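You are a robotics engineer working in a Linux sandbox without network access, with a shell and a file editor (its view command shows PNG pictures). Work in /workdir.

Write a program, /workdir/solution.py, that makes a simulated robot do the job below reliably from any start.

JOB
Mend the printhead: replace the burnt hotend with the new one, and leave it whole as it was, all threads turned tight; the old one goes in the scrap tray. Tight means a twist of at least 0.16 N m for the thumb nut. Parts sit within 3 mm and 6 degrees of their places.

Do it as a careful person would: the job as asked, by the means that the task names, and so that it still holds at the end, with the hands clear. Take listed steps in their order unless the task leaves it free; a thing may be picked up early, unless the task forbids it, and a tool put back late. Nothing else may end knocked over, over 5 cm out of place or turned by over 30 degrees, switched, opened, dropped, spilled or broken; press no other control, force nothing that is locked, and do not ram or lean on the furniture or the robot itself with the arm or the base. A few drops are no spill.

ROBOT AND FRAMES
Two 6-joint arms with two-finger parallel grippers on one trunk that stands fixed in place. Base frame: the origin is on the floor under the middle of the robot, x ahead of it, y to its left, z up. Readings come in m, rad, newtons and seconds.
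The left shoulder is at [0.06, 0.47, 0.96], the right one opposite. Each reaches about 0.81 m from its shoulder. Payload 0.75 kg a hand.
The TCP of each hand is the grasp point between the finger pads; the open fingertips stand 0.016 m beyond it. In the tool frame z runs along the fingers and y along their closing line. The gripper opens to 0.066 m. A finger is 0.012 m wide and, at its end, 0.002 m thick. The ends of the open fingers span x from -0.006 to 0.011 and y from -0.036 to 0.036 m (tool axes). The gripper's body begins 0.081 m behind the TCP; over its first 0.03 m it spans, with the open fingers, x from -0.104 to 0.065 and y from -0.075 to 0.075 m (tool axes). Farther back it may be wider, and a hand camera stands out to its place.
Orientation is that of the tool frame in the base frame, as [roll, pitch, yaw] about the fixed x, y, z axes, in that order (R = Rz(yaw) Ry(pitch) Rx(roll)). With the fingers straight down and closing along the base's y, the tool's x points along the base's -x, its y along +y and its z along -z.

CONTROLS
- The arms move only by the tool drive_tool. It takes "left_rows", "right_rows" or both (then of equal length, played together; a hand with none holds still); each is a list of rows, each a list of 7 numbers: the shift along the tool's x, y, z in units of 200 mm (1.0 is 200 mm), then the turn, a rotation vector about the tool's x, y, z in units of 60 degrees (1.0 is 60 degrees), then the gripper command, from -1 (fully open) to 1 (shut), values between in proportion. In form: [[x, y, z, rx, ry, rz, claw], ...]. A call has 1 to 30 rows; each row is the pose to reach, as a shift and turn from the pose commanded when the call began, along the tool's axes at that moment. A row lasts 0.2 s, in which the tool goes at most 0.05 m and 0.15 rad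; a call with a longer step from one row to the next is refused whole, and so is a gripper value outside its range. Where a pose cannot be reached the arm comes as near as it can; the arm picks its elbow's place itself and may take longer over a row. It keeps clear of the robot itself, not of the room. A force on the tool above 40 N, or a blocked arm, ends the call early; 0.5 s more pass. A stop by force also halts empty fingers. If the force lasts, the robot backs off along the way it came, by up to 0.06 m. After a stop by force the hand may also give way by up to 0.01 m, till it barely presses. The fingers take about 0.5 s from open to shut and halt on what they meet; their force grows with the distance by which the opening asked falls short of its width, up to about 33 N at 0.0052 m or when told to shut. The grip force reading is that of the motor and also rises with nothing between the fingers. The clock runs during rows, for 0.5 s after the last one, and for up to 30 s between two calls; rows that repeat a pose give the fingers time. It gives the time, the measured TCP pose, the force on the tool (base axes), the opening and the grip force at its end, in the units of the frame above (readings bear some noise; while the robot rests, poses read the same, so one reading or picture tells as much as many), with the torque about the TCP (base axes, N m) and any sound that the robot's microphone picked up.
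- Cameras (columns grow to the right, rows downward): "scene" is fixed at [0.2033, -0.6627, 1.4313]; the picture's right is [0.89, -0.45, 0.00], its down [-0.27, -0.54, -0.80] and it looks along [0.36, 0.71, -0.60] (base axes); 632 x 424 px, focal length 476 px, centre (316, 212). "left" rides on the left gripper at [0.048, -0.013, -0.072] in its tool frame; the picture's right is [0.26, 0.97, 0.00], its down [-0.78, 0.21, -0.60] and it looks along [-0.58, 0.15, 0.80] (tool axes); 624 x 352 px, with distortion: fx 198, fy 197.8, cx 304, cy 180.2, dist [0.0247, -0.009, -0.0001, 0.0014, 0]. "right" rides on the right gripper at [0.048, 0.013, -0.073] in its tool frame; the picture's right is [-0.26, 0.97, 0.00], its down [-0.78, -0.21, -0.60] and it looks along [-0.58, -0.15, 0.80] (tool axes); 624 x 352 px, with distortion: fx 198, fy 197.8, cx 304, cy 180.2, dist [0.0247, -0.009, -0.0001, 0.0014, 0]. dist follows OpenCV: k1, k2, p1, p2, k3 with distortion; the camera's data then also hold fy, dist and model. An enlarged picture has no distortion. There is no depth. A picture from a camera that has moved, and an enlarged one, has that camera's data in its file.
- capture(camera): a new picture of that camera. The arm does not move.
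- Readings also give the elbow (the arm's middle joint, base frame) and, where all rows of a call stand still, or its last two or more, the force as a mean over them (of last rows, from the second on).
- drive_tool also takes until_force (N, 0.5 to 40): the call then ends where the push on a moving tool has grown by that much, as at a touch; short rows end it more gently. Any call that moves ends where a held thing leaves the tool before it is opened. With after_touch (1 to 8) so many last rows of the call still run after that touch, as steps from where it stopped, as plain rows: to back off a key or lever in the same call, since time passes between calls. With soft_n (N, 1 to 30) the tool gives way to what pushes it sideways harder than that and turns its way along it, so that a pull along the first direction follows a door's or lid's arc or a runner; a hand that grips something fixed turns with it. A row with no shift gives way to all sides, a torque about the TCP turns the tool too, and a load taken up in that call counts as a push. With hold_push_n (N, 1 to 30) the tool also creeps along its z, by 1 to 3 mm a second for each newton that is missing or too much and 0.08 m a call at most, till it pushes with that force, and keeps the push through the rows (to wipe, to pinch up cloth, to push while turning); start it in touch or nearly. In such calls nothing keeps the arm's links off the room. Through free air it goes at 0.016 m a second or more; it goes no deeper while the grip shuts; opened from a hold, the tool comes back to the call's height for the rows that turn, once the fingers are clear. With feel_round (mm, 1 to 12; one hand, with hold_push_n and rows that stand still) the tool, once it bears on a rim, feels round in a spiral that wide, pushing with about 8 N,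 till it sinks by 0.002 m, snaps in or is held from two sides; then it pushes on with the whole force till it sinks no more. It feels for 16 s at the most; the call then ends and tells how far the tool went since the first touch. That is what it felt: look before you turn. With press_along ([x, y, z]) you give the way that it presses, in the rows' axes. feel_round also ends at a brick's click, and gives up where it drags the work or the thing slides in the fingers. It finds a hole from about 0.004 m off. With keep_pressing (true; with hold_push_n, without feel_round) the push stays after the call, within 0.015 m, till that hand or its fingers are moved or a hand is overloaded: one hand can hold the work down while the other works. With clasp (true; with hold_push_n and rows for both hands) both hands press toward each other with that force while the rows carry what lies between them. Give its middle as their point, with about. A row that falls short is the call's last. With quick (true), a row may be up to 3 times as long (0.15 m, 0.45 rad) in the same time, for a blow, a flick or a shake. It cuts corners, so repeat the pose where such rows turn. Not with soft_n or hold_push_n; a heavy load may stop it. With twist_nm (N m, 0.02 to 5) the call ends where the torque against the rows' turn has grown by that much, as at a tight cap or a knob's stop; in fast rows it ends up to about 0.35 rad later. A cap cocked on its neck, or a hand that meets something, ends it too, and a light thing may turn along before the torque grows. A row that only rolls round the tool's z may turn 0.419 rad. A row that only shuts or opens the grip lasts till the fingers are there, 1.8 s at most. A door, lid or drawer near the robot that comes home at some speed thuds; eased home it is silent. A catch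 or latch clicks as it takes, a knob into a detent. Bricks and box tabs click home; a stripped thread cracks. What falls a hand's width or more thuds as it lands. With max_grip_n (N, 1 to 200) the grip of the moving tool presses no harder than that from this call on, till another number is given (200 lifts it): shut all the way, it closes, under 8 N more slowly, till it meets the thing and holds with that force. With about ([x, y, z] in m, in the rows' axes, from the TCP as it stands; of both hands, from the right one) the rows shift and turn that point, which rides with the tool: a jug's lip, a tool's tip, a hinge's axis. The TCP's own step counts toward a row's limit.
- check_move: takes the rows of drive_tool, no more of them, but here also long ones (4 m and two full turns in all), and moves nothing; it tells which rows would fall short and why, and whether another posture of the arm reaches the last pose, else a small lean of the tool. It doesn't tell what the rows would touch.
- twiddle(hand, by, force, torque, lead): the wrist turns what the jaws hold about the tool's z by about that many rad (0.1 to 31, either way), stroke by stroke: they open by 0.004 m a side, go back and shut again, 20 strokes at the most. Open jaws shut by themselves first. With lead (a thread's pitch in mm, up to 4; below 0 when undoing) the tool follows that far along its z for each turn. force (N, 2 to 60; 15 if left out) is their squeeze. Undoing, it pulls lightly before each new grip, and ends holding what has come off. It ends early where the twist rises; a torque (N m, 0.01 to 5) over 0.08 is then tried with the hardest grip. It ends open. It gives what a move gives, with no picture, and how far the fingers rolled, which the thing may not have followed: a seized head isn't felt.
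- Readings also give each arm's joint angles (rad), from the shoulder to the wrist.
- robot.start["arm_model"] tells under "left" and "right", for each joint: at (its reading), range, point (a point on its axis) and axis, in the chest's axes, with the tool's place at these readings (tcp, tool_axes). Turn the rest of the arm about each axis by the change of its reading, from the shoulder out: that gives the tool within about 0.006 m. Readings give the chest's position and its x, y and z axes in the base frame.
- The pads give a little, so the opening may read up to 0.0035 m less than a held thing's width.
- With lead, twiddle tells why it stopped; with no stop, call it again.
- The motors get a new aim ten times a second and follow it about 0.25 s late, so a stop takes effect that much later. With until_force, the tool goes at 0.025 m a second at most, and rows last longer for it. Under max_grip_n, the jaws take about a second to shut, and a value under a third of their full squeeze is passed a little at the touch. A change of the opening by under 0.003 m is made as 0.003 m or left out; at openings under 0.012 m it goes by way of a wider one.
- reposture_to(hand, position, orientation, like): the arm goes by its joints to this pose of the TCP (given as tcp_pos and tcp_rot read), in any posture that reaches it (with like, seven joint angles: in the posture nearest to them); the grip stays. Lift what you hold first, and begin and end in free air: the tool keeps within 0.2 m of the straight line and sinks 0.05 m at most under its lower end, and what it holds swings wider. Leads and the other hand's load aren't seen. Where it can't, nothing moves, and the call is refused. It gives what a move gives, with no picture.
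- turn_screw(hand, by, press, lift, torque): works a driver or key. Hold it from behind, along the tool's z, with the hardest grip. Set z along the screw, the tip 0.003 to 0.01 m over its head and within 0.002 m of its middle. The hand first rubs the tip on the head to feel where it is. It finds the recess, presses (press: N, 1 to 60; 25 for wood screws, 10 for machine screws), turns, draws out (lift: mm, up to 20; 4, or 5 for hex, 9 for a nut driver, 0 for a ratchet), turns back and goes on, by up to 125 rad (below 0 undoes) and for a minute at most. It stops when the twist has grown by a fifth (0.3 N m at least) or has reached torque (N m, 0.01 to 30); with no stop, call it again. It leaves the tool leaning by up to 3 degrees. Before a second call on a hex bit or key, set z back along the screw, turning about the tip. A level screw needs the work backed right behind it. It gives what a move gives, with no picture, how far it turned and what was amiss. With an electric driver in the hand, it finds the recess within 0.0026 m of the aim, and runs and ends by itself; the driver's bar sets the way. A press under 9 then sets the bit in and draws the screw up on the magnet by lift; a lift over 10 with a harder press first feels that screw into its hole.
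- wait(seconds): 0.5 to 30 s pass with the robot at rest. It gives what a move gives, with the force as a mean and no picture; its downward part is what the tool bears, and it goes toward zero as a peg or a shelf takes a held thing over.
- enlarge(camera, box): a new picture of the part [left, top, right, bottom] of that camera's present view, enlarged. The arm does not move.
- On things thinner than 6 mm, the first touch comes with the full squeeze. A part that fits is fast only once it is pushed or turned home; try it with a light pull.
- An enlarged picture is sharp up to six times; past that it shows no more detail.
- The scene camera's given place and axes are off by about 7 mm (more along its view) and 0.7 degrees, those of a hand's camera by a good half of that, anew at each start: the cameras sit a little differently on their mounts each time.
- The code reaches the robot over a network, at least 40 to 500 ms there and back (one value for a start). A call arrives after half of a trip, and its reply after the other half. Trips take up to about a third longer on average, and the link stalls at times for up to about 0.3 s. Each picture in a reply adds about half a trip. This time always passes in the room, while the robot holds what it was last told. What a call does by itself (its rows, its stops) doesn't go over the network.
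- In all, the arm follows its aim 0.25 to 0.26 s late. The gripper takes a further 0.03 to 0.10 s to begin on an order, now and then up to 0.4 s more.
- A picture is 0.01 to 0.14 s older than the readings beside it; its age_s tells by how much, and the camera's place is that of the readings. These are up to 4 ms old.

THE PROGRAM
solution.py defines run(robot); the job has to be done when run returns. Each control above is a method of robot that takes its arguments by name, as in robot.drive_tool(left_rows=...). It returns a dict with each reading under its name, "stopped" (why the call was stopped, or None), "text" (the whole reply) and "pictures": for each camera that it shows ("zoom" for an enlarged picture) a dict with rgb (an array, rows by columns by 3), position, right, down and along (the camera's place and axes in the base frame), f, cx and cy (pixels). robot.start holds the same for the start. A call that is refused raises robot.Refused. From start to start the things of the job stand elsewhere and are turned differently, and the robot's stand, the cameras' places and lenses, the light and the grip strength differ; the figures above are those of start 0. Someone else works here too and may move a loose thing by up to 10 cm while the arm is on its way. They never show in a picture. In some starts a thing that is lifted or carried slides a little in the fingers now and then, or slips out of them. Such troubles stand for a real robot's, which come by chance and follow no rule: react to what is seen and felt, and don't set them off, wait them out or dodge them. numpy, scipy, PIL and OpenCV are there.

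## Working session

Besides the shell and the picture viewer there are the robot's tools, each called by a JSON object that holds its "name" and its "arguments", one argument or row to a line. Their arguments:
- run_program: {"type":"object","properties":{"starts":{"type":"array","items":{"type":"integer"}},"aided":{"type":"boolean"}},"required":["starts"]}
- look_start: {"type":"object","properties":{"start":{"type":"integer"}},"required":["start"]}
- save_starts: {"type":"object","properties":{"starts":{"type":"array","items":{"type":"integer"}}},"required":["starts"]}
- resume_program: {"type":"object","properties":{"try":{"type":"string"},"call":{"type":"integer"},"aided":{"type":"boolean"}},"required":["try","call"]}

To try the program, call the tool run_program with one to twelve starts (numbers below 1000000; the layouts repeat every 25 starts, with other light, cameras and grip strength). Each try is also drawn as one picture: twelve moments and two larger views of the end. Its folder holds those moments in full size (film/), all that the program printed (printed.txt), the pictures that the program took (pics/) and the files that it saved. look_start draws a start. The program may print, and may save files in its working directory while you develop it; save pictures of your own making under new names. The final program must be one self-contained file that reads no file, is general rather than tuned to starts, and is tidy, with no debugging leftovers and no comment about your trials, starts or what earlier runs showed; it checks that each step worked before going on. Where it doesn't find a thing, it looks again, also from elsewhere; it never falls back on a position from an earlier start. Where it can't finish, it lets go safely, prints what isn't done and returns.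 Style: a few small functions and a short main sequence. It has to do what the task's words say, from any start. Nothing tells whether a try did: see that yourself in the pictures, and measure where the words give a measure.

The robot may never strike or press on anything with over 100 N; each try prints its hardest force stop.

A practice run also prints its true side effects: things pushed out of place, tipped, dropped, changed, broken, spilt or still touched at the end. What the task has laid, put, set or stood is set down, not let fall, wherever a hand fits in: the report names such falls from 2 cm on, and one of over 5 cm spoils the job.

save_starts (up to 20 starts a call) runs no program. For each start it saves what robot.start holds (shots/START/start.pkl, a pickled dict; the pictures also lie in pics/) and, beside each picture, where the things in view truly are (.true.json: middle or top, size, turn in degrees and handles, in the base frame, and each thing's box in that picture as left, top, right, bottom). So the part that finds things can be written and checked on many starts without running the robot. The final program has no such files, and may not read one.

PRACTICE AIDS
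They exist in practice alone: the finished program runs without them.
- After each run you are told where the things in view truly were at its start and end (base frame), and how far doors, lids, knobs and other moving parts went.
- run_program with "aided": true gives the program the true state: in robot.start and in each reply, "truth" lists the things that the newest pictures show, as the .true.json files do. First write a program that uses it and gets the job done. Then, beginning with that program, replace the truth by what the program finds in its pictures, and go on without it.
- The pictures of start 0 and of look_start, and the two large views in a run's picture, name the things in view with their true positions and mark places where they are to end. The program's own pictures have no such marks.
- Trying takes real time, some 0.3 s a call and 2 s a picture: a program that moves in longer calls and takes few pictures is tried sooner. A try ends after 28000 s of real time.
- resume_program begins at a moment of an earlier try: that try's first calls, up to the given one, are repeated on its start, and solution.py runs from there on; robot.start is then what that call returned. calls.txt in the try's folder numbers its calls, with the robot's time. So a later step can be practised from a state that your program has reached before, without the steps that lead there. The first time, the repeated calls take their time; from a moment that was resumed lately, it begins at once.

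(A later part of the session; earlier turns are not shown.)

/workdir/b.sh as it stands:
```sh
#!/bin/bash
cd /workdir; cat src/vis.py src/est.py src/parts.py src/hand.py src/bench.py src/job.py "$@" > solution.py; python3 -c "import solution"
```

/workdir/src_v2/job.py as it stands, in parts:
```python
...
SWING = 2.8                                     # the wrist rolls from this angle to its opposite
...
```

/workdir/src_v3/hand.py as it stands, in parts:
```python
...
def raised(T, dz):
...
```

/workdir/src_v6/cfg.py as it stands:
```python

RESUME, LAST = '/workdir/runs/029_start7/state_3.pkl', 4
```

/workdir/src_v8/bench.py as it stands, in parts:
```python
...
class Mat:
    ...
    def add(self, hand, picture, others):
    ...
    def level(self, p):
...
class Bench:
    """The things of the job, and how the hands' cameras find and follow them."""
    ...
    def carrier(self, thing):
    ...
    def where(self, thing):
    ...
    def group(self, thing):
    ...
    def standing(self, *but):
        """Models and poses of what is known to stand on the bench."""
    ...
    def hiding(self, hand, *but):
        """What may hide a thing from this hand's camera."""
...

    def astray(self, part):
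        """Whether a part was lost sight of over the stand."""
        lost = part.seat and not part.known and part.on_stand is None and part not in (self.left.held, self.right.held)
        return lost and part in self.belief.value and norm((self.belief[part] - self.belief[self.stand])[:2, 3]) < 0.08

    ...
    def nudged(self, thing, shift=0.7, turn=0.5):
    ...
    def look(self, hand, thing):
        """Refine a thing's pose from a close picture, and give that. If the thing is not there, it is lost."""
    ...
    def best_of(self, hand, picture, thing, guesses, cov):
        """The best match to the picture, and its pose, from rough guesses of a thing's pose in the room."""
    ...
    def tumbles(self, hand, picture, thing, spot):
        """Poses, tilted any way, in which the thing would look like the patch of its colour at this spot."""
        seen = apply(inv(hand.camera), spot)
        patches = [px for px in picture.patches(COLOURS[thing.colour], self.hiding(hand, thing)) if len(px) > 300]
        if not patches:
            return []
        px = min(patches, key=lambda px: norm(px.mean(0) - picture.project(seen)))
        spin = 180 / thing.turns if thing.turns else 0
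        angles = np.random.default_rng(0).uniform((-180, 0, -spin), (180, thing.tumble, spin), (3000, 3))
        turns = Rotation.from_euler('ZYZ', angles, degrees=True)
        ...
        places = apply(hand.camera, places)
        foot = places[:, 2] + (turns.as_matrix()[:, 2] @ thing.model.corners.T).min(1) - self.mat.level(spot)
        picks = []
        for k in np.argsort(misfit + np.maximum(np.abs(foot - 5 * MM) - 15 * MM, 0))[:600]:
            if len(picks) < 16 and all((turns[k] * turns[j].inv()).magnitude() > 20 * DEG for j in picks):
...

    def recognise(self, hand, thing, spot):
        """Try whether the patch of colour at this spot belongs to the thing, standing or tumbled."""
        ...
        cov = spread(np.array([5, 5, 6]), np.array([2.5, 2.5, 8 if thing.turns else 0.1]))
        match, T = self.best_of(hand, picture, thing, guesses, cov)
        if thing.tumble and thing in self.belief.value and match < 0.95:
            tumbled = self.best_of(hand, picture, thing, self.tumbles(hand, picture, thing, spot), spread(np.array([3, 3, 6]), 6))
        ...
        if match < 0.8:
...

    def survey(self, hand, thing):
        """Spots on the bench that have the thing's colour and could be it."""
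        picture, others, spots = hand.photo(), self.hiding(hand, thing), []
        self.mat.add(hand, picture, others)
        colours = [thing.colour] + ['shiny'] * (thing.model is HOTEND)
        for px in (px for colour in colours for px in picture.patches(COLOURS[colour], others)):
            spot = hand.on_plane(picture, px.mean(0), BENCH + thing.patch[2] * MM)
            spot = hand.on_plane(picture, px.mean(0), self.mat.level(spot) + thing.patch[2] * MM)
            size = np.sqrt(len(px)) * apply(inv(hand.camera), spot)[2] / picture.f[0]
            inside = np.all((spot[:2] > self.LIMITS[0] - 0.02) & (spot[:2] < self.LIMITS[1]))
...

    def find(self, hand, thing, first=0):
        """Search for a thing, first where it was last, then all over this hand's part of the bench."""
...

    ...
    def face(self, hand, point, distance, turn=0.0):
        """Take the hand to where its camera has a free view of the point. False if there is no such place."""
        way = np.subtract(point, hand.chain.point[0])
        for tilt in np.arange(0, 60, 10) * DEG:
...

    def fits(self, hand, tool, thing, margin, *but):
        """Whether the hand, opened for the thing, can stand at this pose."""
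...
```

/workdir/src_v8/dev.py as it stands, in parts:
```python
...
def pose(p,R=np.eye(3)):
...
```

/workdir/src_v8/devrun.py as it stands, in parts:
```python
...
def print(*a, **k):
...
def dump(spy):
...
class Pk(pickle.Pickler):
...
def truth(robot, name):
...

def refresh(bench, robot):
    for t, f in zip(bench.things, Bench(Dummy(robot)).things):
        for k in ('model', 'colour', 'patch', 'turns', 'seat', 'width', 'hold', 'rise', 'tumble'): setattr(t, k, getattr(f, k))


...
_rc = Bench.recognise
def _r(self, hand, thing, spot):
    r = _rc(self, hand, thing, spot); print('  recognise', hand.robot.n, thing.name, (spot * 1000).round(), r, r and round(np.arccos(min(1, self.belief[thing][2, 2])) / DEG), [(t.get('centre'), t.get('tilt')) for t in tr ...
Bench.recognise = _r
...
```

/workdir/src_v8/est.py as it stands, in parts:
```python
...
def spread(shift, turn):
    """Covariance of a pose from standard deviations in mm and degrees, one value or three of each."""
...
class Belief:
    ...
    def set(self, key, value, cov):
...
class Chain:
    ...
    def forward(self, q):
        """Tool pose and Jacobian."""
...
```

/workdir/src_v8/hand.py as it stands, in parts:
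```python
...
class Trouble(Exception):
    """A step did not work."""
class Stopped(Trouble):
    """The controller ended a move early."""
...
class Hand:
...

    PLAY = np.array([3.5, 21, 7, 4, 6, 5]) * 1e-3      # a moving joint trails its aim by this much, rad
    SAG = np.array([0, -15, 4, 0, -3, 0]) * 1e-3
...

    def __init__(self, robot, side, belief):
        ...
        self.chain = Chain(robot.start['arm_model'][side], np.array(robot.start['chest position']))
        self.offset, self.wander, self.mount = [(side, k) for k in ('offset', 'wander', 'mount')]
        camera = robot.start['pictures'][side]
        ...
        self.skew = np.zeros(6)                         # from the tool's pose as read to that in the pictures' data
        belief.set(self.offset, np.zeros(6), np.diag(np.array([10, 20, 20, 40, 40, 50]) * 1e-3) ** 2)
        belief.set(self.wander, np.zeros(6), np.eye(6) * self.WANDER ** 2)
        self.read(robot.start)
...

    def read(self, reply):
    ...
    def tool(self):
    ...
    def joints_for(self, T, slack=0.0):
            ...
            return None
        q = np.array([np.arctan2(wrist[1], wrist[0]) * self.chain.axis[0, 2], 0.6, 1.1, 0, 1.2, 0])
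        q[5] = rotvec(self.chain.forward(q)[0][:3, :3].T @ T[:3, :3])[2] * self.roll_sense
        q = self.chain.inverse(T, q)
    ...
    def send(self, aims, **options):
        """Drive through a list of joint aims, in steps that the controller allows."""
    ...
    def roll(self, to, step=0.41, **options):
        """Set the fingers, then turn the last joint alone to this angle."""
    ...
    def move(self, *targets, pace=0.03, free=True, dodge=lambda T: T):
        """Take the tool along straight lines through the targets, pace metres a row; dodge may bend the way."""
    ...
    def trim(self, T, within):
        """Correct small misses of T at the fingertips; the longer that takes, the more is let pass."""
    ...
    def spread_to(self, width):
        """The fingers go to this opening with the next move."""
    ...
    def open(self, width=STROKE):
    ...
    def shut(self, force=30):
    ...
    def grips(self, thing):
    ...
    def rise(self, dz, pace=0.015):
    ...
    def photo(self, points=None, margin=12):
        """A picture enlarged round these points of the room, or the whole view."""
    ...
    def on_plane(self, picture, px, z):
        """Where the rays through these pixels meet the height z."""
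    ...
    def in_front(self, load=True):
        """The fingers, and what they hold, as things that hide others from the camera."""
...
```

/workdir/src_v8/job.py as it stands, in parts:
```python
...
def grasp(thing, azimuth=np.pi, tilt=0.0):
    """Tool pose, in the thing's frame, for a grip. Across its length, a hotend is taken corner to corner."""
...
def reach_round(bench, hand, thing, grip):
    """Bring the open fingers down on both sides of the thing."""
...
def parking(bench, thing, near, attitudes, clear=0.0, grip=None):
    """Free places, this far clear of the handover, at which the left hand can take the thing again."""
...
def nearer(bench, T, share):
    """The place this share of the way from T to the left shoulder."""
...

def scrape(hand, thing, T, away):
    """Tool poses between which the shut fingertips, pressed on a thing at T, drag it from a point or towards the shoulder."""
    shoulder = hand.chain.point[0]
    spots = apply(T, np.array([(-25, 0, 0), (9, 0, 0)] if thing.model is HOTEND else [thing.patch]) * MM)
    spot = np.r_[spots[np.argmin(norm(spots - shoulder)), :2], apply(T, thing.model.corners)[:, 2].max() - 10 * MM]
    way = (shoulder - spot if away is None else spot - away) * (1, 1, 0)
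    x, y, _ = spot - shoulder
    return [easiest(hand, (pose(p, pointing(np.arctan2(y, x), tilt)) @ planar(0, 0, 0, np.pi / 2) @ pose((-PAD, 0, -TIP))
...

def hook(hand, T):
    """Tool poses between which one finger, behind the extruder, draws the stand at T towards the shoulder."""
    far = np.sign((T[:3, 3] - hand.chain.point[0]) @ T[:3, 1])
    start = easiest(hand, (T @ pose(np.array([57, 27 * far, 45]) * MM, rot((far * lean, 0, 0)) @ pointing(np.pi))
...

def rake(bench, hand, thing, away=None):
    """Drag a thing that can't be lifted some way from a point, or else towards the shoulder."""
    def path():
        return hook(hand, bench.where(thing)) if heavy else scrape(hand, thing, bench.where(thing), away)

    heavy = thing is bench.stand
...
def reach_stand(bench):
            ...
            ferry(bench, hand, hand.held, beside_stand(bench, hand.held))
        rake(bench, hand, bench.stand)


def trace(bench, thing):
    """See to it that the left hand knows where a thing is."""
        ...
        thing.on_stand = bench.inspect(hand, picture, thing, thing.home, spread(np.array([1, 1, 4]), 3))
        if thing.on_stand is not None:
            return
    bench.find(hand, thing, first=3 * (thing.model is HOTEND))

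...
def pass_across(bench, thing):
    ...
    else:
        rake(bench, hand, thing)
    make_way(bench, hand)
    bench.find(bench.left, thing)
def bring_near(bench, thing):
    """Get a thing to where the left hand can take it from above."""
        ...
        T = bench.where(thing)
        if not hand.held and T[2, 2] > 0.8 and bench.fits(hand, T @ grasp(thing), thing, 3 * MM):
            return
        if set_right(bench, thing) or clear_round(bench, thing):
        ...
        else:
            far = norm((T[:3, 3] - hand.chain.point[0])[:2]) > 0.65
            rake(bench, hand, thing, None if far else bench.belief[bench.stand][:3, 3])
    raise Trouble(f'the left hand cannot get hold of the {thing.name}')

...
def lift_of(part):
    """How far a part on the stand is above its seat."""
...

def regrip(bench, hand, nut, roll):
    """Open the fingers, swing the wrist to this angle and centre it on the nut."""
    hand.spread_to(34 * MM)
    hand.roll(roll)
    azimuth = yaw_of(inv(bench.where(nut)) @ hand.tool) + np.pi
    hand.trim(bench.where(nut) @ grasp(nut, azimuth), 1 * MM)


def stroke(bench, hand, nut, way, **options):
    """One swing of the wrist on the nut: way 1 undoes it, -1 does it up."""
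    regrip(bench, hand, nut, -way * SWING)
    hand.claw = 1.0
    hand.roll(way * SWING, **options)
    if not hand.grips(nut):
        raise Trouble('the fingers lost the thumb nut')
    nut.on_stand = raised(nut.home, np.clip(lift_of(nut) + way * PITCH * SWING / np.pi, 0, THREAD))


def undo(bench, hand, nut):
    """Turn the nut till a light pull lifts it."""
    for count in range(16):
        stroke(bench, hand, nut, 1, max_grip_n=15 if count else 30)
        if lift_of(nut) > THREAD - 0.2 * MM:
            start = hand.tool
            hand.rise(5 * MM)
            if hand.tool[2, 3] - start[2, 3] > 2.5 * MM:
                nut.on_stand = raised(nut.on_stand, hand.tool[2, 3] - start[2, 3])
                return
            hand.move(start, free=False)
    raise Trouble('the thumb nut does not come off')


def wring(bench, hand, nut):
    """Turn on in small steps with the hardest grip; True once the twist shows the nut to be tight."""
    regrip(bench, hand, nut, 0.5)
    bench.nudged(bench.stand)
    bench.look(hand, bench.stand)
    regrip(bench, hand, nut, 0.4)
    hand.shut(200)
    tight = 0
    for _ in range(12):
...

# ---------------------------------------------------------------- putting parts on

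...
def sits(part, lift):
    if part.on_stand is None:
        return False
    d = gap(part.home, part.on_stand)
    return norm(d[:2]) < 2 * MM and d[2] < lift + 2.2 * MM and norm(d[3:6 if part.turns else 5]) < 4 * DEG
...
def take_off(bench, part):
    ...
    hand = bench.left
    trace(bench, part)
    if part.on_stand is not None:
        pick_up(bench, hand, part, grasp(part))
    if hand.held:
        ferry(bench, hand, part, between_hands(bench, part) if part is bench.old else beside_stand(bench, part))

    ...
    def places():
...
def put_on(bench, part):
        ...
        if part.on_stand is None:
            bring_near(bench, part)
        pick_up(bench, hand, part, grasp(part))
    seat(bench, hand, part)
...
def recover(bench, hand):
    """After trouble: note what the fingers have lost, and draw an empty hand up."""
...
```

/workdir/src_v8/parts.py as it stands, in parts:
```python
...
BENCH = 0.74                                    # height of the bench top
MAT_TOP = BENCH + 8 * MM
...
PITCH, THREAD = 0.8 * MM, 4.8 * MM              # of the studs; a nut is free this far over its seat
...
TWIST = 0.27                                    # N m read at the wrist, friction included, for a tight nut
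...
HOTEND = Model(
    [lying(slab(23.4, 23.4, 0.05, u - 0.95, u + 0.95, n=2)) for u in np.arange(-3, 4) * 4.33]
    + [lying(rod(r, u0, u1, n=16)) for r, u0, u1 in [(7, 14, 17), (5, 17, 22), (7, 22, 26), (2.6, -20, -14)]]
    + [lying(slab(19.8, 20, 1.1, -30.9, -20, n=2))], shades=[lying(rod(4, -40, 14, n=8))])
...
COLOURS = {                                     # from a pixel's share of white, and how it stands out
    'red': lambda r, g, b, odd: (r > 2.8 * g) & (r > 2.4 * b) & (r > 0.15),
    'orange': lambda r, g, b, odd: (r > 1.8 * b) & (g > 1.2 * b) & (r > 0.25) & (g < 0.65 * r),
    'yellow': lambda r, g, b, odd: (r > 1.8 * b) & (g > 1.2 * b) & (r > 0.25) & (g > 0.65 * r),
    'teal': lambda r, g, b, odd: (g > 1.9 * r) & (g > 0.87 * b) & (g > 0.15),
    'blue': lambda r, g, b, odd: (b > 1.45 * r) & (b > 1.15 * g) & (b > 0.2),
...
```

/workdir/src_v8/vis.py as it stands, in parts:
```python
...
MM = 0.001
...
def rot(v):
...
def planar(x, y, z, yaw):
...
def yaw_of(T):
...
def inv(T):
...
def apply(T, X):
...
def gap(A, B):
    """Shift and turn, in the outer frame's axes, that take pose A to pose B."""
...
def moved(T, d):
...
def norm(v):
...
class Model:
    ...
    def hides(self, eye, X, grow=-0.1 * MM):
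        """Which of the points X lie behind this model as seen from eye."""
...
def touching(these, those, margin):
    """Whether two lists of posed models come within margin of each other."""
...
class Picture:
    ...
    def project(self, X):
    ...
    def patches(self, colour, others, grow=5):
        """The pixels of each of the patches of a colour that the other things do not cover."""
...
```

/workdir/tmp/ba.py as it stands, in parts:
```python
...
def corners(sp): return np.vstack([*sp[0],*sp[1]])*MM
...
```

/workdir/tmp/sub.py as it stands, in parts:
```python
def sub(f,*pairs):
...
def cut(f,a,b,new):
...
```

View /workdir/tmp/a.png

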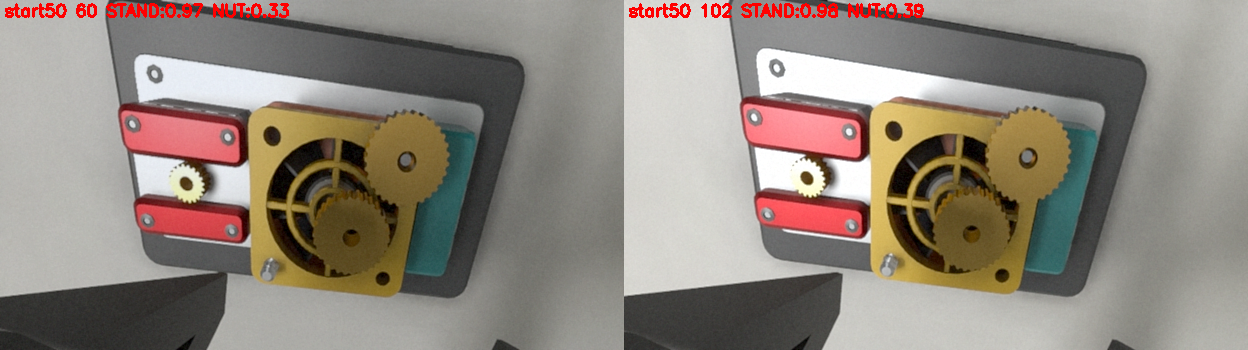

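```bash
cd /workdir; PYTHONPATH=tmp python3 - <<'E'
from sub import *
sub('hand',("""        belief.set(self.offset, np.zeros(6), np.diag(np.array([10, 20, 20, 40, 40, 50]) * 1e-3) ** 2)
""","""        J = self.chain.forward(self.WORKING)[1][:3] / (4 * MM)      # joint errors turn the tool, but hardly shift it
        belief.set(self.offset, np.zeros(6), np.linalg.inv(J.T @ J + np.diag(np.repeat([0.03, 0.05], 3) ** -2)))
"""),
("""    PLAY = np.array(""","""    WORKING = np.array([0, 0.65, 1.25, 0, 1.2, 0])      # a posture for work on the bench
    PLAY = np.array("""),
("""        q = np.array([np.arctan2(wrist[1], wrist[0]) * self.chain.axis[0, 2], 0.6, 1.1, 0, 1.2, 0])
""","""        q = np.r_[np.arctan2(wrist[1], wrist[0]) * self.chain.axis[0, 2], self.WORKING[1:]]
"""))

# rake towards open ground
sub('job',("def scrape(hand, thing, T, away):\n    \"\"\"Tool poses between which the shut fingertips, pressed on a thing at T, drag it from a point or towards the shoulder.\"\"\"",
"def scrape(hand, thing, T, goal):\n    \"\"\"Tool poses between which the shut fingertips, pressed on a thing at T, drag it towards a goal.\"\"\""),
("    way = (shoulder - spot if away is None else spot - away) * (1, 1, 0)\n","    way = (goal - T[:3, 3]) * (1, 1, 0)\n"),
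("""def rake(bench, hand, thing, away=None):
    \"\"\"Drag a thing that can't be lifted some way from a point, or else towards the shoulder.\"\"\"
    def path():
        return hook(hand, bench.where(thing)) if heavy else scrape(hand, thing, bench.where(thing), away)
""","""def rake(bench, hand, thing, goal):
    \"\"\"Drag a thing that can't be lifted some way towards a goal.\"\"\"
    def path():
        return hook(hand, bench.where(thing), goal) if heavy else scrape(hand, thing, bench.where(thing), goal)
"""),
("""def hook(hand, T):
    \"\"\"Tool poses between which one finger, behind the extruder, draws the stand at T towards the shoulder.\"\"\"
    far = np.sign((T[:3, 3] - hand.chain.point[0]) @ T[:3, 1])""","""def hook(hand, T, goal):
    \"\"\"Tool poses between which one finger, behind the extruder, draws the stand at T towards a goal.\"\"\"
    far = np.sign((T[:3, 3] - goal) @ T[:3, 1])"""),
("        rake(bench, hand, bench.stand)\n","        rake(bench, hand, bench.stand, hand.shoulder)\n"),
("        rake(bench, hand, thing)\n","        rake(bench, hand, thing, hand.shoulder)\n"),
("""            far = norm((T[:3, 3] - hand.chain.point[0])[:2]) > 0.65
            rake(bench, hand, thing, None if far else bench.belief[bench.stand][:3, 3])
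""","""            free = (P[:3, 3] for P in parking(bench, thing, nearer(bench, T, 0.06), [rot((0, 0, yaw_of(T)))]))
            rake(bench, hand, thing, next((p for p in free if norm((p - T[:3, 3])[:2]) > 15 * MM), hand.shoulder))
"""),
("""    shoulder = hand.chain.point[0]
    spots""","    spots"),
("norm(spots - shoulder)","norm(spots - hand.shoulder)"),("x, y, _ = spot - shoulder","x, y, _ = spot - hand.shoulder"),
(".chain.point[0]",".shoulder"))
sub('bench',(".chain.point[0]",".shoulder"))
sub('hand',("        self.offset, self.wander, self.mount =","        self.shoulder = self.chain.point[0]\n        self.offset, self.wander, self.mount ="))

# nuts
cut('job',"def regrip(","# ---------------------------------------------------------------- putting",'''def regrip(bench, hand, nut, roll):
    """Open the fingers, swing the wrist to this angle and centre it on the nut."""
    hand.spread_to(38 * MM)
    hand.roll(roll)
    bench.nudged(bench.stand, 1.2, 1)
    bench.look(hand, bench.stand)
    azimuth = yaw_of(inv(bench.where(nut)) @ hand.tool) + np.pi
    hand.trim(bench.where(nut) @ grasp(nut, azimuth), 1 * MM)


def stroke(bench, hand, nut, way, **options):
    """One swing of the wrist on the nut: way 1 undoes it, -1 does it up. False if it met a stop."""
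    regrip(bench, hand, nut, -way * SWING)
    hand.claw = 1.0
    with contextlib.suppress(Stopped):
        hand.roll(way * SWING, **options)
    turned = hand.q[5] + way * SWING
    nut.on_stand = raised(nut.home, np.clip(lift_of(nut) + PITCH * turned / (2 * np.pi), 0, THREAD))
    if not hand.grips(nut):
        bench.nudged(bench.stand, 5, 5)
        raise Trouble('the fingers lost the thumb nut')
    return not hand.reply['stopped']


def undo(bench, hand, nut):
    """Turn the nut till a light pull lifts it."""
    for count in range(16):
        stroke(bench, hand, nut, 1, max_grip_n=15 if count else 30)
        if lift_of(nut) > THREAD - 0.2 * MM:
            start = hand.tool
            hand.rise(5 * MM)
            if hand.tool[2, 3] - start[2, 3] > 2.5 * MM:
                nut.on_stand = raised(nut.on_stand, hand.tool[2, 3] - start[2, 3])
                return
            hand.move(start, free=False)
    raise Trouble('the thumb nut does not come off')


def wring(bench, hand, nut):
    """Turn on in small steps with the hardest grip; True once the twist shows the nut to be tight."""
    regrip(bench, hand, nut, 0.4)
    hand.shut(200)
    tight = 0
    for _ in range(12):
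        hand.roll(hand.aim[5] - 0.05)
        if not hand.grips(nut):
            raise Trouble('the fingers lost the thumb nut')
        tight += abs(hand.reply[hand.side + '_wrist_torque'][2]) > TWIST
        if tight == 2:
            return True
    return False


def do_up(bench, hand, nut):
    """Run the nut down its stud, the last turn slowly, and tighten it."""
    reach_round(bench, hand, nut, grasp(nut))
    for _ in range(14):
        step = 0.41 if lift_of(nut) > PITCH else 0.21
        if not stroke(bench, hand, nut, -1, step=step, max_grip_n=15, twist_nm=0.08) and wring(bench, hand, nut):
            return
    raise Trouble('the thumb nut does not get tight')


''')

# parts that fall on the stand
sub('bench',("""    def astray(self, part):""","""    def rivals(self, hand, thing):
        \"\"\"What may hide a thing or be taken for it by its colour.\"\"\"
        plain = thing.colour in ('dull', 'red')
        alike = [t for t in self.things if t is not thing and self.carrier(t).known and (plain or t.colour == thing.colour)]
        return hand.in_front() + [(t.model, inv(hand.camera) @ self.where(t), 0) for t in alike if self.carrier(t) is not thing]

    def leans_on_stand(self, part):
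        stand = [(model, self.belief[self.stand] @ A) for model, A in self.group(self.stand)]
        return touching([(part.model, self.where(part))], stand, 5 * MM)

    def astray(self, part):"""),
("""picture.patches(COLOURS[thing.colour], self.hiding(hand, thing))""","""picture.patches(COLOURS[thing.colour], self.rivals(hand, thing))"""),
("""        foot = places[:, 2] + (turns.as_matrix()[:, 2] @ thing.model.corners.T).min(1) - self.mat.level(spot)
""","""        foot = places[:, 2] + (turns.as_matrix()[:, 2] @ thing.model.corners.T).min(1)
        misfit += np.abs(foot - np.clip(foot, self.mat.level(spot) - 10 * MM, spot[2] + 12 * MM))
"""),
("np.argsort(misfit + np.maximum(np.abs(foot - 5 * MM) - 15 * MM, 0))[:600]","np.argsort(misfit)[:600]"),
("""    def survey(self, hand, thing):
        \"\"\"Spots on the bench that have the thing's colour and could be it.\"\"\"
        picture, others, spots = hand.photo(), self.hiding(hand, thing), []
        self.mat.add(hand, picture, others)
        colours = [thing.colour] + ['shiny'] * (thing.model is HOTEND)
        for px in (px for colour in colours for px in picture.patches(COLOURS[colour], others)):
            spot = hand.on_plane(picture, px.mean(0), BENCH + thing.patch[2] * MM)
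            spot = hand.on_plane(picture, px.mean(0), self.mat.level(spot) + thing.patch[2] * MM)
""","""    def spot_at(self, hand, picture, px, thing):
        \"\"\"Where the thing's patch is, if it shows at this pixel and the thing lies on what is under it.\"\"\"
        lift = thing.patch[2] * MM
        floor = self.mat.level(hand.on_plane(picture, px, BENCH + lift))
        spots = np.array([hand.on_plane(picture, px, floor + lift + z * MM) for z in range(0, 90, 3)])
        borne = np.arange(len(spots)) == 0
        for model, T in self.standing(thing):
            borne |= model.hides(100 * T[2, :3], apply(inv(T), spots - (0, 0, lift)))
        return spots[borne][-1]

    def survey(self, hand, thing):
        \"\"\"Spots on the bench that have the thing's colour and could be it.\"\"\"
        picture, spots = hand.photo(), []
        self.mat.add(hand, picture, self.hiding(hand, thing))
        colours = [thing.colour] + ['shiny'] * (thing.model is HOTEND)
        for px in (px for colour in colours for px in picture.patches(COLOURS[colour], self.rivals(hand, thing))):
            spot = self.spot_at(hand, picture, px.mean(0), thing)
"""),
("""    def find(self, hand, thing, first=0):""","""    def rummage(self, hand, picture, part):
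        \"\"\"Seek a part by its edges alone, on the stand and near where it was lost.\"\"\"
        last, patch = self.belief[part], np.array(part.patch) * MM
        grid = np.mgrid[-54:55:12, -54:55:12, 60:61].reshape(3, -1).T * MM + (*last[:2, 3], BENCH)
        spots = [self.spot_at(hand, picture, px, part) for px in picture.project(apply(inv(hand.camera), grid))]
        guesses = [planar(*spot, yaw_of(last)) @ pose(-patch) for spot in spots if spot[2] > MAT_TOP + patch[2]]
        match, T = self.best_of(hand, picture, part, guesses, spread(6, np.array([10, 10, 10 if part.turns else 0.1])))
        return match > self.GOOD and self.recognise(hand, part, apply(T, patch), T)

    def find(self, hand, thing, first=0):"""),
("    def recognise(self, hand, thing, spot):","    def recognise(self, hand, thing, spot, *hints):"),
("        match, T = self.best_of(hand, picture, thing, guesses, cov)\n        if thing.tumble","        match, T = self.best_of(hand, picture, thing, hints or guesses, cov)\n        if thing.tumble"))
sub('job',("""        if thing.on_stand is not None:
            return
    bench.find(""","""        if thing.on_stand is not None or bench.rummage(hand, picture, thing):
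            return
    bench.find("""),
("""        if not hand.held and T[2, 2] > 0.8 and bench.fits(hand, T @ grasp(thing), thing, 3 * MM):
""","""        free = not hand.held and T[2, 2] > 0.8 and not bench.leans_on_stand(thing)
        if thing.on_stand is not None or free and bench.fits(hand, T @ grasp(thing), thing, 3 * MM):
"""),
("""            free = (P[:3, 3] for P in""","""            room = (P[:3, 3] for P in"""),("next((p for p in free if","next((p for p in room if"),
("""    trace(bench, part)
    if part.on_stand is not None:
        pick_up""","""    trace(bench, part)
    if not hand.held and bench.leans_on_stand(part):
        bring_near(bench, part)
    if part.on_stand is not None:
        pick_up"""),
("""        if part.on_stand is None:
            bring_near(bench, part)
""","""        bring_near(bench, part)
"""))
sub('devrun',("def _r(self, hand, thing, spot):\n    r = _rc(self, hand, thing, spot);","def _r(self, hand, thing, spot, *h):\n    r = _rc(self, hand, thing, spot, *h);"),
("def refresh(bench, robot):\n","def refresh(bench, robot):\n    for h in (bench.left, bench.right): h.shoulder = h.chain.point[0]\n"))
sub('hand',("self.shoulder = self.shoulder","self.shoulder = self.chain.point[0]")) if 'self.shoulder = self.shoulder' in open('src/hand.py').read() else None
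E
grep -n "shoulder" src/hand.py src/bench.py src/job.py | cut -c1-170; ./r.sh -; cat tmp/mock.py | head -80
```

```text
src/hand.py:33:    HOVER = 0.01                                        # rad of the shoulder joint, about 5 mm
src/hand.py:39:        self.shoulder = self.chain.point[0]
src/hand.py:214:        """Hover so that a dip of the shoulder joint alone takes a point of the tool to where it is in T."""
src/hand.py:226:        """Lower the point this far below its place in T, by the shoulder joint alone; gives how deep it got."""
src/bench.py:272:        way = np.subtract(point, hand.shoulder)
src/bench.py:297:            if (norm(p - self.left.shoulder[:2]) < 0.61 and abs(self.mat.depth(p)) > thing.radius + 0.012
src/job.py:141:    """The place this share of the way from T to the left shoulder."""
src/job.py:142:    return (T[:3, 3] + share * (bench.left.shoulder - T[:3, 3]))[:2]
src/job.py:152:    way = HANDOVER - bench.right.shoulder[:2]
src/job.py:185:    spot = np.r_[spots[np.argmin(norm(spots - hand.shoulder)), :2], apply(T, thing.model.corners)[:, 2].max() - 10 * MM]
src/job.py:187:    x, y, _ = spot - hand.shoulder
src/job.py:229:        rake(bench, hand, bench.stand, hand.shoulder)
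src/job.py:262:        rake(bench, hand, thing, hand.shoulder)
src/job.py:284:            rake(bench, hand, thing, next((p for p in room if norm((p - T[:3, 3])[:2]) > 15 * MM), hand.shoulder))
src/job.py:434:        places = [(0.56, np.sign(hand.shoulder[1]) * 0.52), *Bench.LOOKOUTS[hand.side]]
"kinematic mock: perfect arms, truth instead of pictures"
import sys,pickle,json,glob,time
sys.path.insert(0,'/workdir/tmp')
from sf import S
globals().update({k:v for k,v in S.__dict__.items() if not k.startswith('__')})
def layout(n):
    out={}
    for f in glob.glob(f'/workdir/shots/{n}/pics/*.true.json'):
        j=json.load(open(f)); j=j['things'] if isinstance(j,dict) and 'things' in j else j
        for t in j: out[t['name']]=t
    return out
class Mock:
    Refused=KeyboardInterrupt
    def __init__(s,n):
        s.start=pickle.load(open(f'/workdir/shots/{n}/start.pkl','rb')); s.r=dict(s.start,text='',stopped=None); s.t=0; s.calls=0; s.hands={}; s.width=0;s.log=[]
    def drive_tool(s,left_rows=None,right_rows=None,**k):
        side='left' if left_rows else 'right'; rows=left_rows or right_rows; h=s.hands[side]
        assert len(rows)<=30
        q=h.aim.copy(); T=h.chain.forward(q)[0]
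        ja=np.zeros(7); ja[h.chain.index]=q
        s.r=dict(s.r); s.r[side+'_tcp_pos']=T[:3,3]; s.r[side+'_tcp_rot']=Rotation.from_matrix(T[:3,:3]).as_euler('xyz'); s.r[side+'_joint angles']=ja
        s.r[side+'_opening']=max(s.width,(1-rows[-1][6])/2*0.066); s.t+=0.7+0.2*len(rows); s.calls+=1; s.r['time']=s.t
        return s.r
Hand.SAG=np.zeros(6); Hand.PLAY=np.zeros(6)+1e-6
def setup(n):
    global t
    m=Mock(n); b=Bench(m); m.hands=dict(left=b.left,right=b.right)
    t=layout(n)
    return m,b,t
Bench.look=lambda *a:None
Hand.check_load=lambda *a:True
Hand.grips=lambda *a:True
Hand.calibrate=lambda *a:True
Bench.inspect=lambda s,h,pic,p,near,cov:near

Hand.dip=lambda s,T,p,d:s.move(raised(T,-4*MM)) or 0.004
def _p(s,f): s.snapped=True
Hand.press=_p
S.wring=lambda *a:True
S.do_up=lambda *a:None
def find(s,hand,thing,first=0):
    if thing not in s.belief.value:
        g=t[{'stand':'print head stand'}.get(thing.name,thing.name)]
        if thing is s.stand: s.note(thing,planar(*g['centre'][:2],BENCH,g['yaw']*DEG)@pose((-.01,0,0)),1,1)
        elif thing is s.tray: s.note(thing,planar(*g.get('centre',g.get('top'))[:2],MAT_TOP,g['yaw']*DEG),1,1)
        else: s.note(thing,planar(*g['centre'][:2],MAT_TOP,(g['yaw']-180)*DEG)@pose((.007,0,0)),1,1)
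    s.face(hand,np.r_[s.belief[thing][:2,3],BENCH],.32)
    thing.known=True
Bench.find=find
_pu=S.pick_up
def pu(b,h,th,grip):
    if th.model is HOTEND and th.on_stand is None:
        z=grip[:3,2];note.append(f"{(b.where(th)[:2,3]*100).round()} {h.side[0]} tilt {np.arccos(-z[2])/DEG:.0f} az {(np.arctan2(-grip[0,1],grip[1,1])/DEG+180)%360:.0f}")
    _pu(b,h,th,grip)
S.pick_up=pu
if __name__=='__main__':
  for n in map(int,sys.argv[1:]) if sys.argv[1:] else range(25):
    m,b,t=setup(n); t0=time.time();note=[]
    if any(k not in t for k in('print head stand','print head board','new hotend','scrap tray')): print(n,'no truth'); continue
    g=t['print head board'];b.mat.rim=(apply(planar(*g['centre'],g['yaw']*DEG),outline(540,300,1,0,n=2)*MM)[:,:2]/MM).astype(np.float32)
    try:
        for step,*a in plan(b):
            step(b,*a)
            if step is take_off: note.append(tuple((b.where(a[0])[:2,3]*100).round().astype(int).tolist()))
        print(n,np.round(b.where(b.stand)[:2,3],2),*note,round(m.t),m.calls,round(time.time()-t0,1))
    except Trouble as e: print(n,np.round(b.where(b.stand)[:2,3],2),*note,'TROUBLE',e,step.__name__,[x.name for x in a])
```

```bash
cd /workdir; cat > src/x17.py <<'E'


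DROPPED, RNG = set(), None
_tv = Bench.travel
def _t(self, hand, T):
    global RNG
    RNG = RNG or np.random.default_rng(int(abs(hand.robot.start['left_wrist_force'][0] * 1e4 + hand.robot.start['left_tcp_pos'][0] * 1e5)) + SEED)
    part = hand.held
    if part and hand is self.left and self.stand.known:
        a, b = hand.load, T @ hand.grip
        S = inv(self.belief[self.stand])
        ts = [t for t in np.linspace(0, 1, 40) if (lambda p: -0.065 < p[0] < 0.085 and abs(p[1]) < 0.048)(apply(S, a[:3, 3] + t * (b - a)[:3, 3]))]
        key = part, ts[:1] == [0]
        if ts and norm((b - a)[:2, 3]) > 0.05 and key not in DROPPED:
            DROPPED.add(key)
            if RNG.random() < CHANCE.get(part.name, 0.5):
                t = RNG.choice(ts[1:] or ts); way = gap(hand.tool, T)
                P = moved(hand.tool, way * t); P[2, 3] = hand.tool[2, 3] - a[2, 3] + BENCH + 0.094
                _tv(self, hand, P)
                at = (S @ hand.load)[:3, 3]
                hand.claw = -1.0; hand.send([hand.aim] * 2)
                hand.move(pose(way[:3] * (1, 1, 0) / norm(way[:2]) * 0.025) @ hand.tool)
                ts = truth(hand.robot, part.name)
                print('  DROP', hand.robot.n, part.name, 'from', (at * 1e3).round(), 'to', *[((apply(S, t['centre']) * 1e3).round(), t['tilt']) for t in ts], 'stand', [(t['centre'], t['yaw']) for t in truth(hand.robot, 'stand')])
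                raise Stopped('DROPPED')
    _tv(self, hand, T)
Bench.travel = _t
_rm = Bench.rummage
def _r2(self, hand, picture, part):
    t0 = time.process_time()
    with open(f'rum_{hand.robot.n}.pkl', 'wb') as f: Pk(f).dump((hand.robot.n, (self, dict(data=picture.data, part=self.things.index(part), truth=hand.robot.truth))))
    r = _rm(self, hand, picture, part); print('  rummage', hand.robot.n, part.name, r, round(time.process_time() - t0, 1)); return r
Bench.rummage = _r2
_sv2 = Bench.survey
def _s2(self, hand, thing):
    with open(f'sur_{hand.robot.n + 1}.pkl', 'wb') as f: Pk(f).dump((hand.robot.n, (self, dict(part=self.things.index(thing), truth=hand.robot.truth))))
    return _sv2(self, hand, thing)
Bench.survey = _s2
def attempt(bench, step, *args):
    for left in range(4, -1, -1):
        try:
            return step(bench, *args)
        except Trouble as trouble:
            for hand in (bench.left, bench.right):
                with contextlib.suppress(Trouble):
                    recover(bench, hand)
            if not left or 'nowhere' in str(trouble):
                raise
            print(f'Trying again: {trouble}.')
SEED, CHANCE = 0, {'thumb nut': 0.4}
E
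echo -e "\nRESUME, LAST = None, None" > src/cfg.py; ./b.sh src/devrun.py src/cfg.py src/x17.py; cd tmp; OMP_NUM_THREADS=1 python3 mock.py 0 3 7 16 | cut -c1-200
```

```text
0 [0.48 0.37] (43, 49) (49, 48) (59, 38) (45, 23) (57, 49) (58, 32) (48, 6) [48.  6.] r tilt 25 az 0 [66.  5.] l tilt 45 az 244 [53. 19.] l tilt 0 az 0 525 214 15.8
3 [0.49 0.31] (43, 41) (49, 43) (59, 37) (45, 48) (57, 45) (54, 20) (49, 6) [49.  6.] r tilt 25 az 356 [66.  5.] l tilt 45 az 244 [49. 10.] l tilt 0 az 0 524 214 23.4
7 [0.58 0.32] (47, 37) (47, 32) (51, 43) (45, 24) (61, 44) (54, 48) (49, 6) [49.  6.] r tilt 30 az 0 [67.  9.] l tilt 35 az 240 [49. 13.] l tilt 0 az 0 531 216 12.5
16 [0.53 0.4 ] (43, 50) (43, 32) (51, 52) (47, 25) (64, 41) (59, 50) (49, 6) [49.  6.] r tilt 30 az 0 [66.  4.] l tilt 50 az 244 [51. 18.] l tilt 0 az 0 535 216 14.0
```

{"name": "run_program", "arguments": {
  "starts": [41,42,43,44,45,46,47,49],
  "aided": true
}}

```text
start 41: the program ran to its end; ended at 396 s after 194 calls; force stops 0; side effects: ph nut1 on the floor; ph nut2 on the floor; picture: runs/042_start41/film.png
truly, at the start (base frame, m): print head stand middle [0.529, 0.385, 0.782], turned -90.0 degrees; new hotend middle [0.664, 0.05, 0.76], turned 92.0 degrees; clamp plate middle [0.529, 0.395, 0.788], turned -90.0 degrees; heat sink fan middle [0.529, 0.395, 0.799], turned -90.0 degrees; fan guard middle [0.529, 0.395, 0.811], turned -90.0 degrees; air duct middle [0.53, 0.434, 0.776], turned -90.0 degrees; thumb nut middle [0.549, 0.375, 0.821], turned -90.0 degrees; thumb nut middle [0.509, 0.415, 0.821], turned -90.0 degrees; scrap tray top [0.666, -0.332, 0.752], turned -90.0 degrees; print head board middle [0.595, -0.137, 0.744], turned -90.0 degrees
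truly, at the end (base frame, m): print head stand middle [0.528, 0.386, 0.782], turned -90.0 degrees; new hotend middle [0.664, 0.05, 0.76], turned 92.0 degrees; clamp plate middle [0.528, 0.396, 0.788], turned -90.0 degrees; heat sink fan middle [0.528, 0.396, 0.799], turned -90.0 degrees; fan guard middle [0.528, 0.396, 0.811], turned -90.0 degrees; air duct middle [0.528, 0.435, 0.776], turned -90.0 degrees; thumb nut middle [-0.259, 0.282, 0.006], turned -102.0 degrees; thumb nut middle [0.012, -0.281, 0.012], turned 64.0 degrees; scrap tray top [0.666, -0.332, 0.752], turned -90.0 degrees; scrap tray middle [0.666, -0.332, 0.763], turned -90.0 degrees; print head board middle [0.595, -0.137, 0.744], turned -90.0 degrees; print head leaflet middle [0.862, -0.15, 0.873], turned -90.0 degrees
CRASH 194 Trouble('the thumb nut is nowhere to be seen')

start 42: the program ran to its end; ended at 658 s after 250 calls; force stops 0; side effects: none; picture: runs/042_start42/film.png
truly, at the start (base frame, m): print head stand middle [0.514, 0.286, 0.782], turned -65.0 degrees; new hotend middle [0.657, 0.065, 0.76], turned 93.0 degrees; clamp plate middle [0.51, 0.295, 0.788], turned -65.0 degrees; heat sink fan middle [0.51, 0.295, 0.799], turned -65.0 degrees; fan guard middle [0.51, 0.295, 0.811], turned -65.0 degrees; air duct middle [0.494, 0.33, 0.776], turned -65.0 degrees; thumb nut middle [0.537, 0.285, 0.821], turned -65.0 degrees; thumb nut middle [0.484, 0.304, 0.821], turned -65.0 degrees; burnt hotend middle [0.507, 0.301, 0.772], turned 138.0 degrees; scrap tray top [0.667, -0.317, 0.752], turned -89.0 degrees; print head board middle [0.592, -0.124, 0.744], turned -89.0 degrees
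truly, at the end (base frame, m): print head stand middle [0.515, 0.285, 0.782], turned -65.0 degrees; new hotend middle [0.657, 0.065, 0.76], turned 93.0 degrees; clamp plate middle [0.51, 0.295, 0.788], turned -65.0 degrees; heat sink fan middle [0.51, 0.295, 0.799], turned -65.0 degrees; fan guard middle [0.51, 0.295, 0.811], turned -65.0 degrees; air duct middle [0.494, 0.33, 0.776], turned -65.0 degrees; thumb nut middle [0.433, 0.393, 0.746], turned 172.0 degrees; thumb nut middle [0.453, 0.273, 0.752], turned -68.0 degrees; burnt hotend middle [0.507, 0.301, 0.772], turned 118.0 degrees; scrap tray top [0.667, -0.317, 0.752], turned -89.0 degrees; scrap tray middle [0.667, -0.317, 0.763], turned -89.0 degrees; print head board middle [0.592, -0.124, 0.744], turned -89.0 degrees; print head leaflet middle [0.862, -0.15, 0.873], turned -90.0 degrees
CRASH 250 Trouble('the fingers did not close on the thumb nut')

start 43: the program ran to its end; ended at 309 s after 125 calls; force stops 0; side effects: none; picture: runs/042_start43/film.png
truly, at the start (base frame, m): print head stand middle [0.556, 0.349, 0.782], turned -118.0 degrees; new hotend middle [0.645, 0.039, 0.76], turned 95.0 degrees; clamp plate middle [0.561, 0.358, 0.788], turned -118.0 degrees; heat sink fan middle [0.561, 0.358, 0.799], turned -118.0 degrees; fan guard middle [0.561, 0.358, 0.811], turned -118.0 degrees; air duct middle [0.58, 0.392, 0.776], turned -118.0 degrees; thumb nut middle [0.569, 0.331, 0.821], turned -118.0 degrees; thumb nut middle [0.553, 0.385, 0.821], turned -118.0 degrees; scrap tray top [0.662, -0.342, 0.752], turned -87.0 degrees; print head board middle [0.583, -0.151, 0.744], turned -87.0 degrees
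truly, at the end (base frame, m): print head stand middle [0.556, 0.349, 0.782], turned -118.0 degrees; new hotend middle [0.645, 0.039, 0.76], turned 95.0 degrees; clamp plate middle [0.561, 0.358, 0.788], turned -118.0 degrees; heat sink fan middle [0.561, 0.358, 0.799], turned -118.0 degrees; fan guard middle [0.561, 0.358, 0.811], turned -118.0 degrees; air duct middle [0.58, 0.392, 0.776], turned -118.0 degrees; thumb nut middle [0.538, 0.354, 0.821], turned 86.0 degrees; thumb nut middle [0.553, 0.385, 0.821], turned -118.0 degrees; scrap tray top [0.662, -0.342, 0.752], turned -87.0 degrees; scrap tray middle [0.662, -0.342, 0.763], turned -87.0 degrees; print head board middle [0.583, -0.151, 0.744], turned -87.0 degrees; print head leaflet middle [0.863, -0.158, 0.873], turned -90.0 degrees
CRASH 125 Trouble('the thumb nut is nowhere to be seen')

start 44: the program ran to its end; ended at 573 s after 269 calls; force stops 0; side effects: none; picture: runs/042_start44/film.png
truly, at the start (base frame, m): print head stand middle [0.57, 0.381, 0.782], turned -130.0 degrees; new hotend middle [0.644, 0.048, 0.76], turned 93.0 degrees; clamp plate middle [0.577, 0.389, 0.788], turned -130.0 degrees; heat sink fan middle [0.577, 0.389, 0.799], turned -130.0 degrees; fan guard middle [0.577, 0.389, 0.811], turned -130.0 degrees; air duct middle [0.602, 0.419, 0.776], turned -130.0 degrees; thumb nut middle [0.579, 0.361, 0.821], turned -130.0 degrees; thumb nut middle [0.574, 0.417, 0.821], turned -130.0 degrees; scrap tray top [0.654, -0.334, 0.752], turned -89.0 degrees; print head board middle [0.579, -0.141, 0.744], turned -89.0 degrees
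truly, at the end (base frame, m): print head stand middle [0.57, 0.381, 0.782], turned -130.0 degrees; new hotend middle [0.644, 0.048, 0.76], turned 93.0 degrees; clamp plate middle [0.576, 0.389, 0.788], turned -129.0 degrees; heat sink fan middle [0.545, 0.364, 0.803], turned -130.0 degrees; fan guard middle [0.519, 0.484, 0.744], turned -129.0 degrees; air duct middle [0.601, 0.419, 0.776], turned -130.0 degrees; thumb nut middle [0.436, 0.402, 0.746], turned -3.0 degrees; thumb nut middle [0.475, 0.431, 0.746], turned -157.0 degrees; burnt hotend middle [0.581, 0.394, 0.772], turned 54.0 degrees; scrap tray top [0.654, -0.334, 0.752], turned -89.0 degrees; scrap tray middle [0.654, -0.334, 0.763], turned -89.0 degrees; print head board middle [0.579, -0.141, 0.744], turned -89.0 degrees; print head leaflet middle [0.852, -0.108, 0.873], turned -89.0 degrees; drop off tray middle [0.958, 0.47, 0.77], turned -90.0 degrees
CRASH 269 Trouble('the stand is not where it was')

start 45: the program ran to its end; ended at 1864 s after 848 calls; force stops 0; side effects: none; picture: runs/042_start45/film.png
truly, at the start (base frame, m): print head stand middle [0.516, 0.284, 0.782], turned -100.0 degrees; new hotend middle [0.647, 0.044, 0.76], turned 92.0 degrees; clamp plate middle [0.517, 0.294, 0.788], turned -100.0 degrees; heat sink fan middle [0.517, 0.294, 0.799], turned -100.0 degrees; fan guard middle [0.517, 0.294, 0.811], turned -100.0 degrees; air duct middle [0.524, 0.333, 0.776], turned -100.0 degrees; thumb nut middle [0.534, 0.271, 0.821], turned -100.0 degrees; thumb nut middle [0.501, 0.317, 0.821], turned -100.0 degrees; scrap tray top [0.65, -0.338, 0.752], turned -90.0 degrees; print head board middle [0.578, -0.143, 0.744], turned -90.0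 degrees
truly, at the end (base frame, m): 
CRASH 848 Trouble('the left hand cannot get hold of the air duct')

start 46: the program ran to its end; ended at 738 s after 364 calls; force stops 1, the hardest at 56 N; side effects: none; picture: runs/042_start46/film.png
truly, at the start (base frame, m): print head stand middle [0.583, 0.28, 0.782], turned -105.0 degrees; new hotend middle [0.651, 0.061, 0.76], turned 93.0 degrees; clamp plate middle [0.585, 0.289, 0.788], turned -105.0 degrees; heat sink fan middle [0.585, 0.289, 0.799], turned -105.0 degrees; fan guard middle [0.585, 0.289, 0.811], turned -105.0 degrees; air duct middle [0.596, 0.327, 0.776], turned -105.0 degrees; thumb nut middle [0.599, 0.265, 0.821], turned -105.0 degrees; thumb nut middle [0.571, 0.314, 0.821], turned -105.0 degrees; scrap tray top [0.659, -0.32, 0.752], turned -89.0 degrees; print head board middle [0.585, -0.127, 0.744], turned -89.0 degrees
truly, at the end (base frame, m): print head stand middle [0.586, 0.278, 0.782], turned -104.0 degrees; new hotend middle [0.651, 0.061, 0.76], turned 94.0 degrees; clamp plate middle [0.589, 0.288, 0.788], turned -104.0 degrees; heat sink fan middle [0.589, 0.288, 0.799], turned -104.0 degrees; fan guard middle [0.493, 0.306, 0.751], turned -133.0 degrees; air duct middle [0.598, 0.326, 0.776], turned -104.0 degrees; thumb nut middle [0.451, 0.115, 0.76], turned -88.0 degrees; thumb nut middle [0.511, 0.327, 0.746], turned 167.0 degrees; burnt hotend middle [0.59, 0.295, 0.772], turned 79.0 degrees; scrap tray top [0.659, -0.32, 0.752], turned -89.0 degrees; scrap tray middle [0.659, -0.32, 0.763], turned -89.0 degrees; print head board middle [0.585, -0.127, 0.744], turned -89.0 degrees; print head leaflet middle [0.86, -0.113, 0.873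], turned -91.0 degrees; drop off tray middle [0.958, 0.47, 0.77], turned -90.0 degrees
CRASH 364 Trouble('the fingers did not close on the fan guard')

start 47: the program ran to its end; ended at 381 s after 124 calls; force stops 0; side effects: none; picture: runs/042_start47/film.png
truly, at the start (base frame, m): print head stand middle [0.567, 0.366, 0.782], turned -74.0 degrees; new hotend middle [0.658, 0.059, 0.76], turned 90.0 degrees; clamp plate middle [0.564, 0.375, 0.788], turned -74.0 degrees; heat sink fan middle [0.564, 0.375, 0.799], turned -74.0 degrees; fan guard middle [0.564, 0.375, 0.811], turned -74.0 degrees; air duct middle [0.553, 0.413, 0.776], turned -74.0 degrees; thumb nut middle [0.589, 0.362, 0.821], turned -74.0 degrees; thumb nut middle [0.539, 0.389, 0.821], turned -74.0 degrees; scrap tray top [0.644, -0.323, 0.752], turned -92.0 degrees; print head board middle [0.581, -0.126, 0.744], turned -92.0 degrees
truly, at the end (base frame, m): print head stand middle [0.567, 0.366, 0.782], turned -74.0 degrees; new hotend middle [0.658, 0.059, 0.76], turned 90.0 degrees; clamp plate middle [0.565, 0.375, 0.788], turned -74.0 degrees; heat sink fan middle [0.565, 0.375, 0.799], turned -74.0 degrees; fan guard middle [0.564, 0.375, 0.811], turned -74.0 degrees; air duct middle [0.554, 0.413, 0.776], turned -74.0 degrees; thumb nut middle [0.462, 0.355, 0.746], turned -126.0 degrees; thumb nut middle [0.54, 0.389, 0.821], turned -74.0 degrees; scrap tray top [0.644, -0.323, 0.752], turned -92.0 degrees; scrap tray middle [0.644, -0.323, 0.763], turned -92.0 degrees; print head board middle [0.581, -0.126, 0.744], turned -92.0 degrees; print head leaflet middle [0.859, -0.14, 0.873], turned -89.0 degrees; drop off tray middle [0.958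, 0.47, 0.77], turned -90.0 degrees
CRASH 124 Trouble('the fingers did not close on the thumb nut')

start 49: the program ran to its end; ended at 442 s after 194 calls; force stops 0; side effects: none; picture: runs/042_start49/film.png
truly, at the start (base frame, m): print head stand middle [0.517, 0.344, 0.782], turned -64.0 degrees; new hotend middle [0.65, 0.063, 0.76], turned 91.0 degrees; clamp plate middle [0.513, 0.353, 0.788], turned -64.0 degrees; heat sink fan middle [0.513, 0.353, 0.799], turned -64.0 degrees; fan guard middle [0.513, 0.353, 0.811], turned -64.0 degrees; air duct middle [0.496, 0.388, 0.776], turned -64.0 degrees; thumb nut middle [0.54, 0.344, 0.821], turned -64.0 degrees; thumb nut middle [0.486, 0.362, 0.821], turned -64.0 degrees; burnt hotend middle [0.51, 0.359, 0.772], turned 139.0 degrees; scrap tray top [0.645, -0.319, 0.752], turned -91.0 degrees; print head board middle [0.578, -0.123, 0.744], turned -91.0 degrees
truly, at the end (base frame, m): print head stand middle [0.517, 0.345, 0.782], turned -64.0 degrees; new hotend middle [0.65, 0.063, 0.76], turned 91.0 degrees; clamp plate middle [0.513, 0.354, 0.788], turned -64.0 degrees; heat sink fan middle [0.605, 0.386, 0.747], turned -68.0 degrees; fan guard middle [0.523, 0.496, 0.744], turned -63.0 degrees; air duct middle [0.496, 0.389, 0.776], turned -64.0 degrees; thumb nut middle [0.458, 0.451, 0.746], turned -22.0 degrees; thumb nut middle [0.44, 0.274, 0.746], turned -26.0 degrees; burnt hotend middle [0.51, 0.36, 0.772], turned 119.0 degrees; scrap tray top [0.645, -0.319, 0.752], turned -91.0 degrees; scrap tray middle [0.645, -0.319, 0.763], turned -91.0 degrees; print head board middle [0.578, -0.123, 0.744], turned -91.0 degrees; print head leaflet middle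 [0.855, -0.187, 0.873], turned -90.0 degrees
CRASH 194 Trouble('the fingers did not close on the fan')
```

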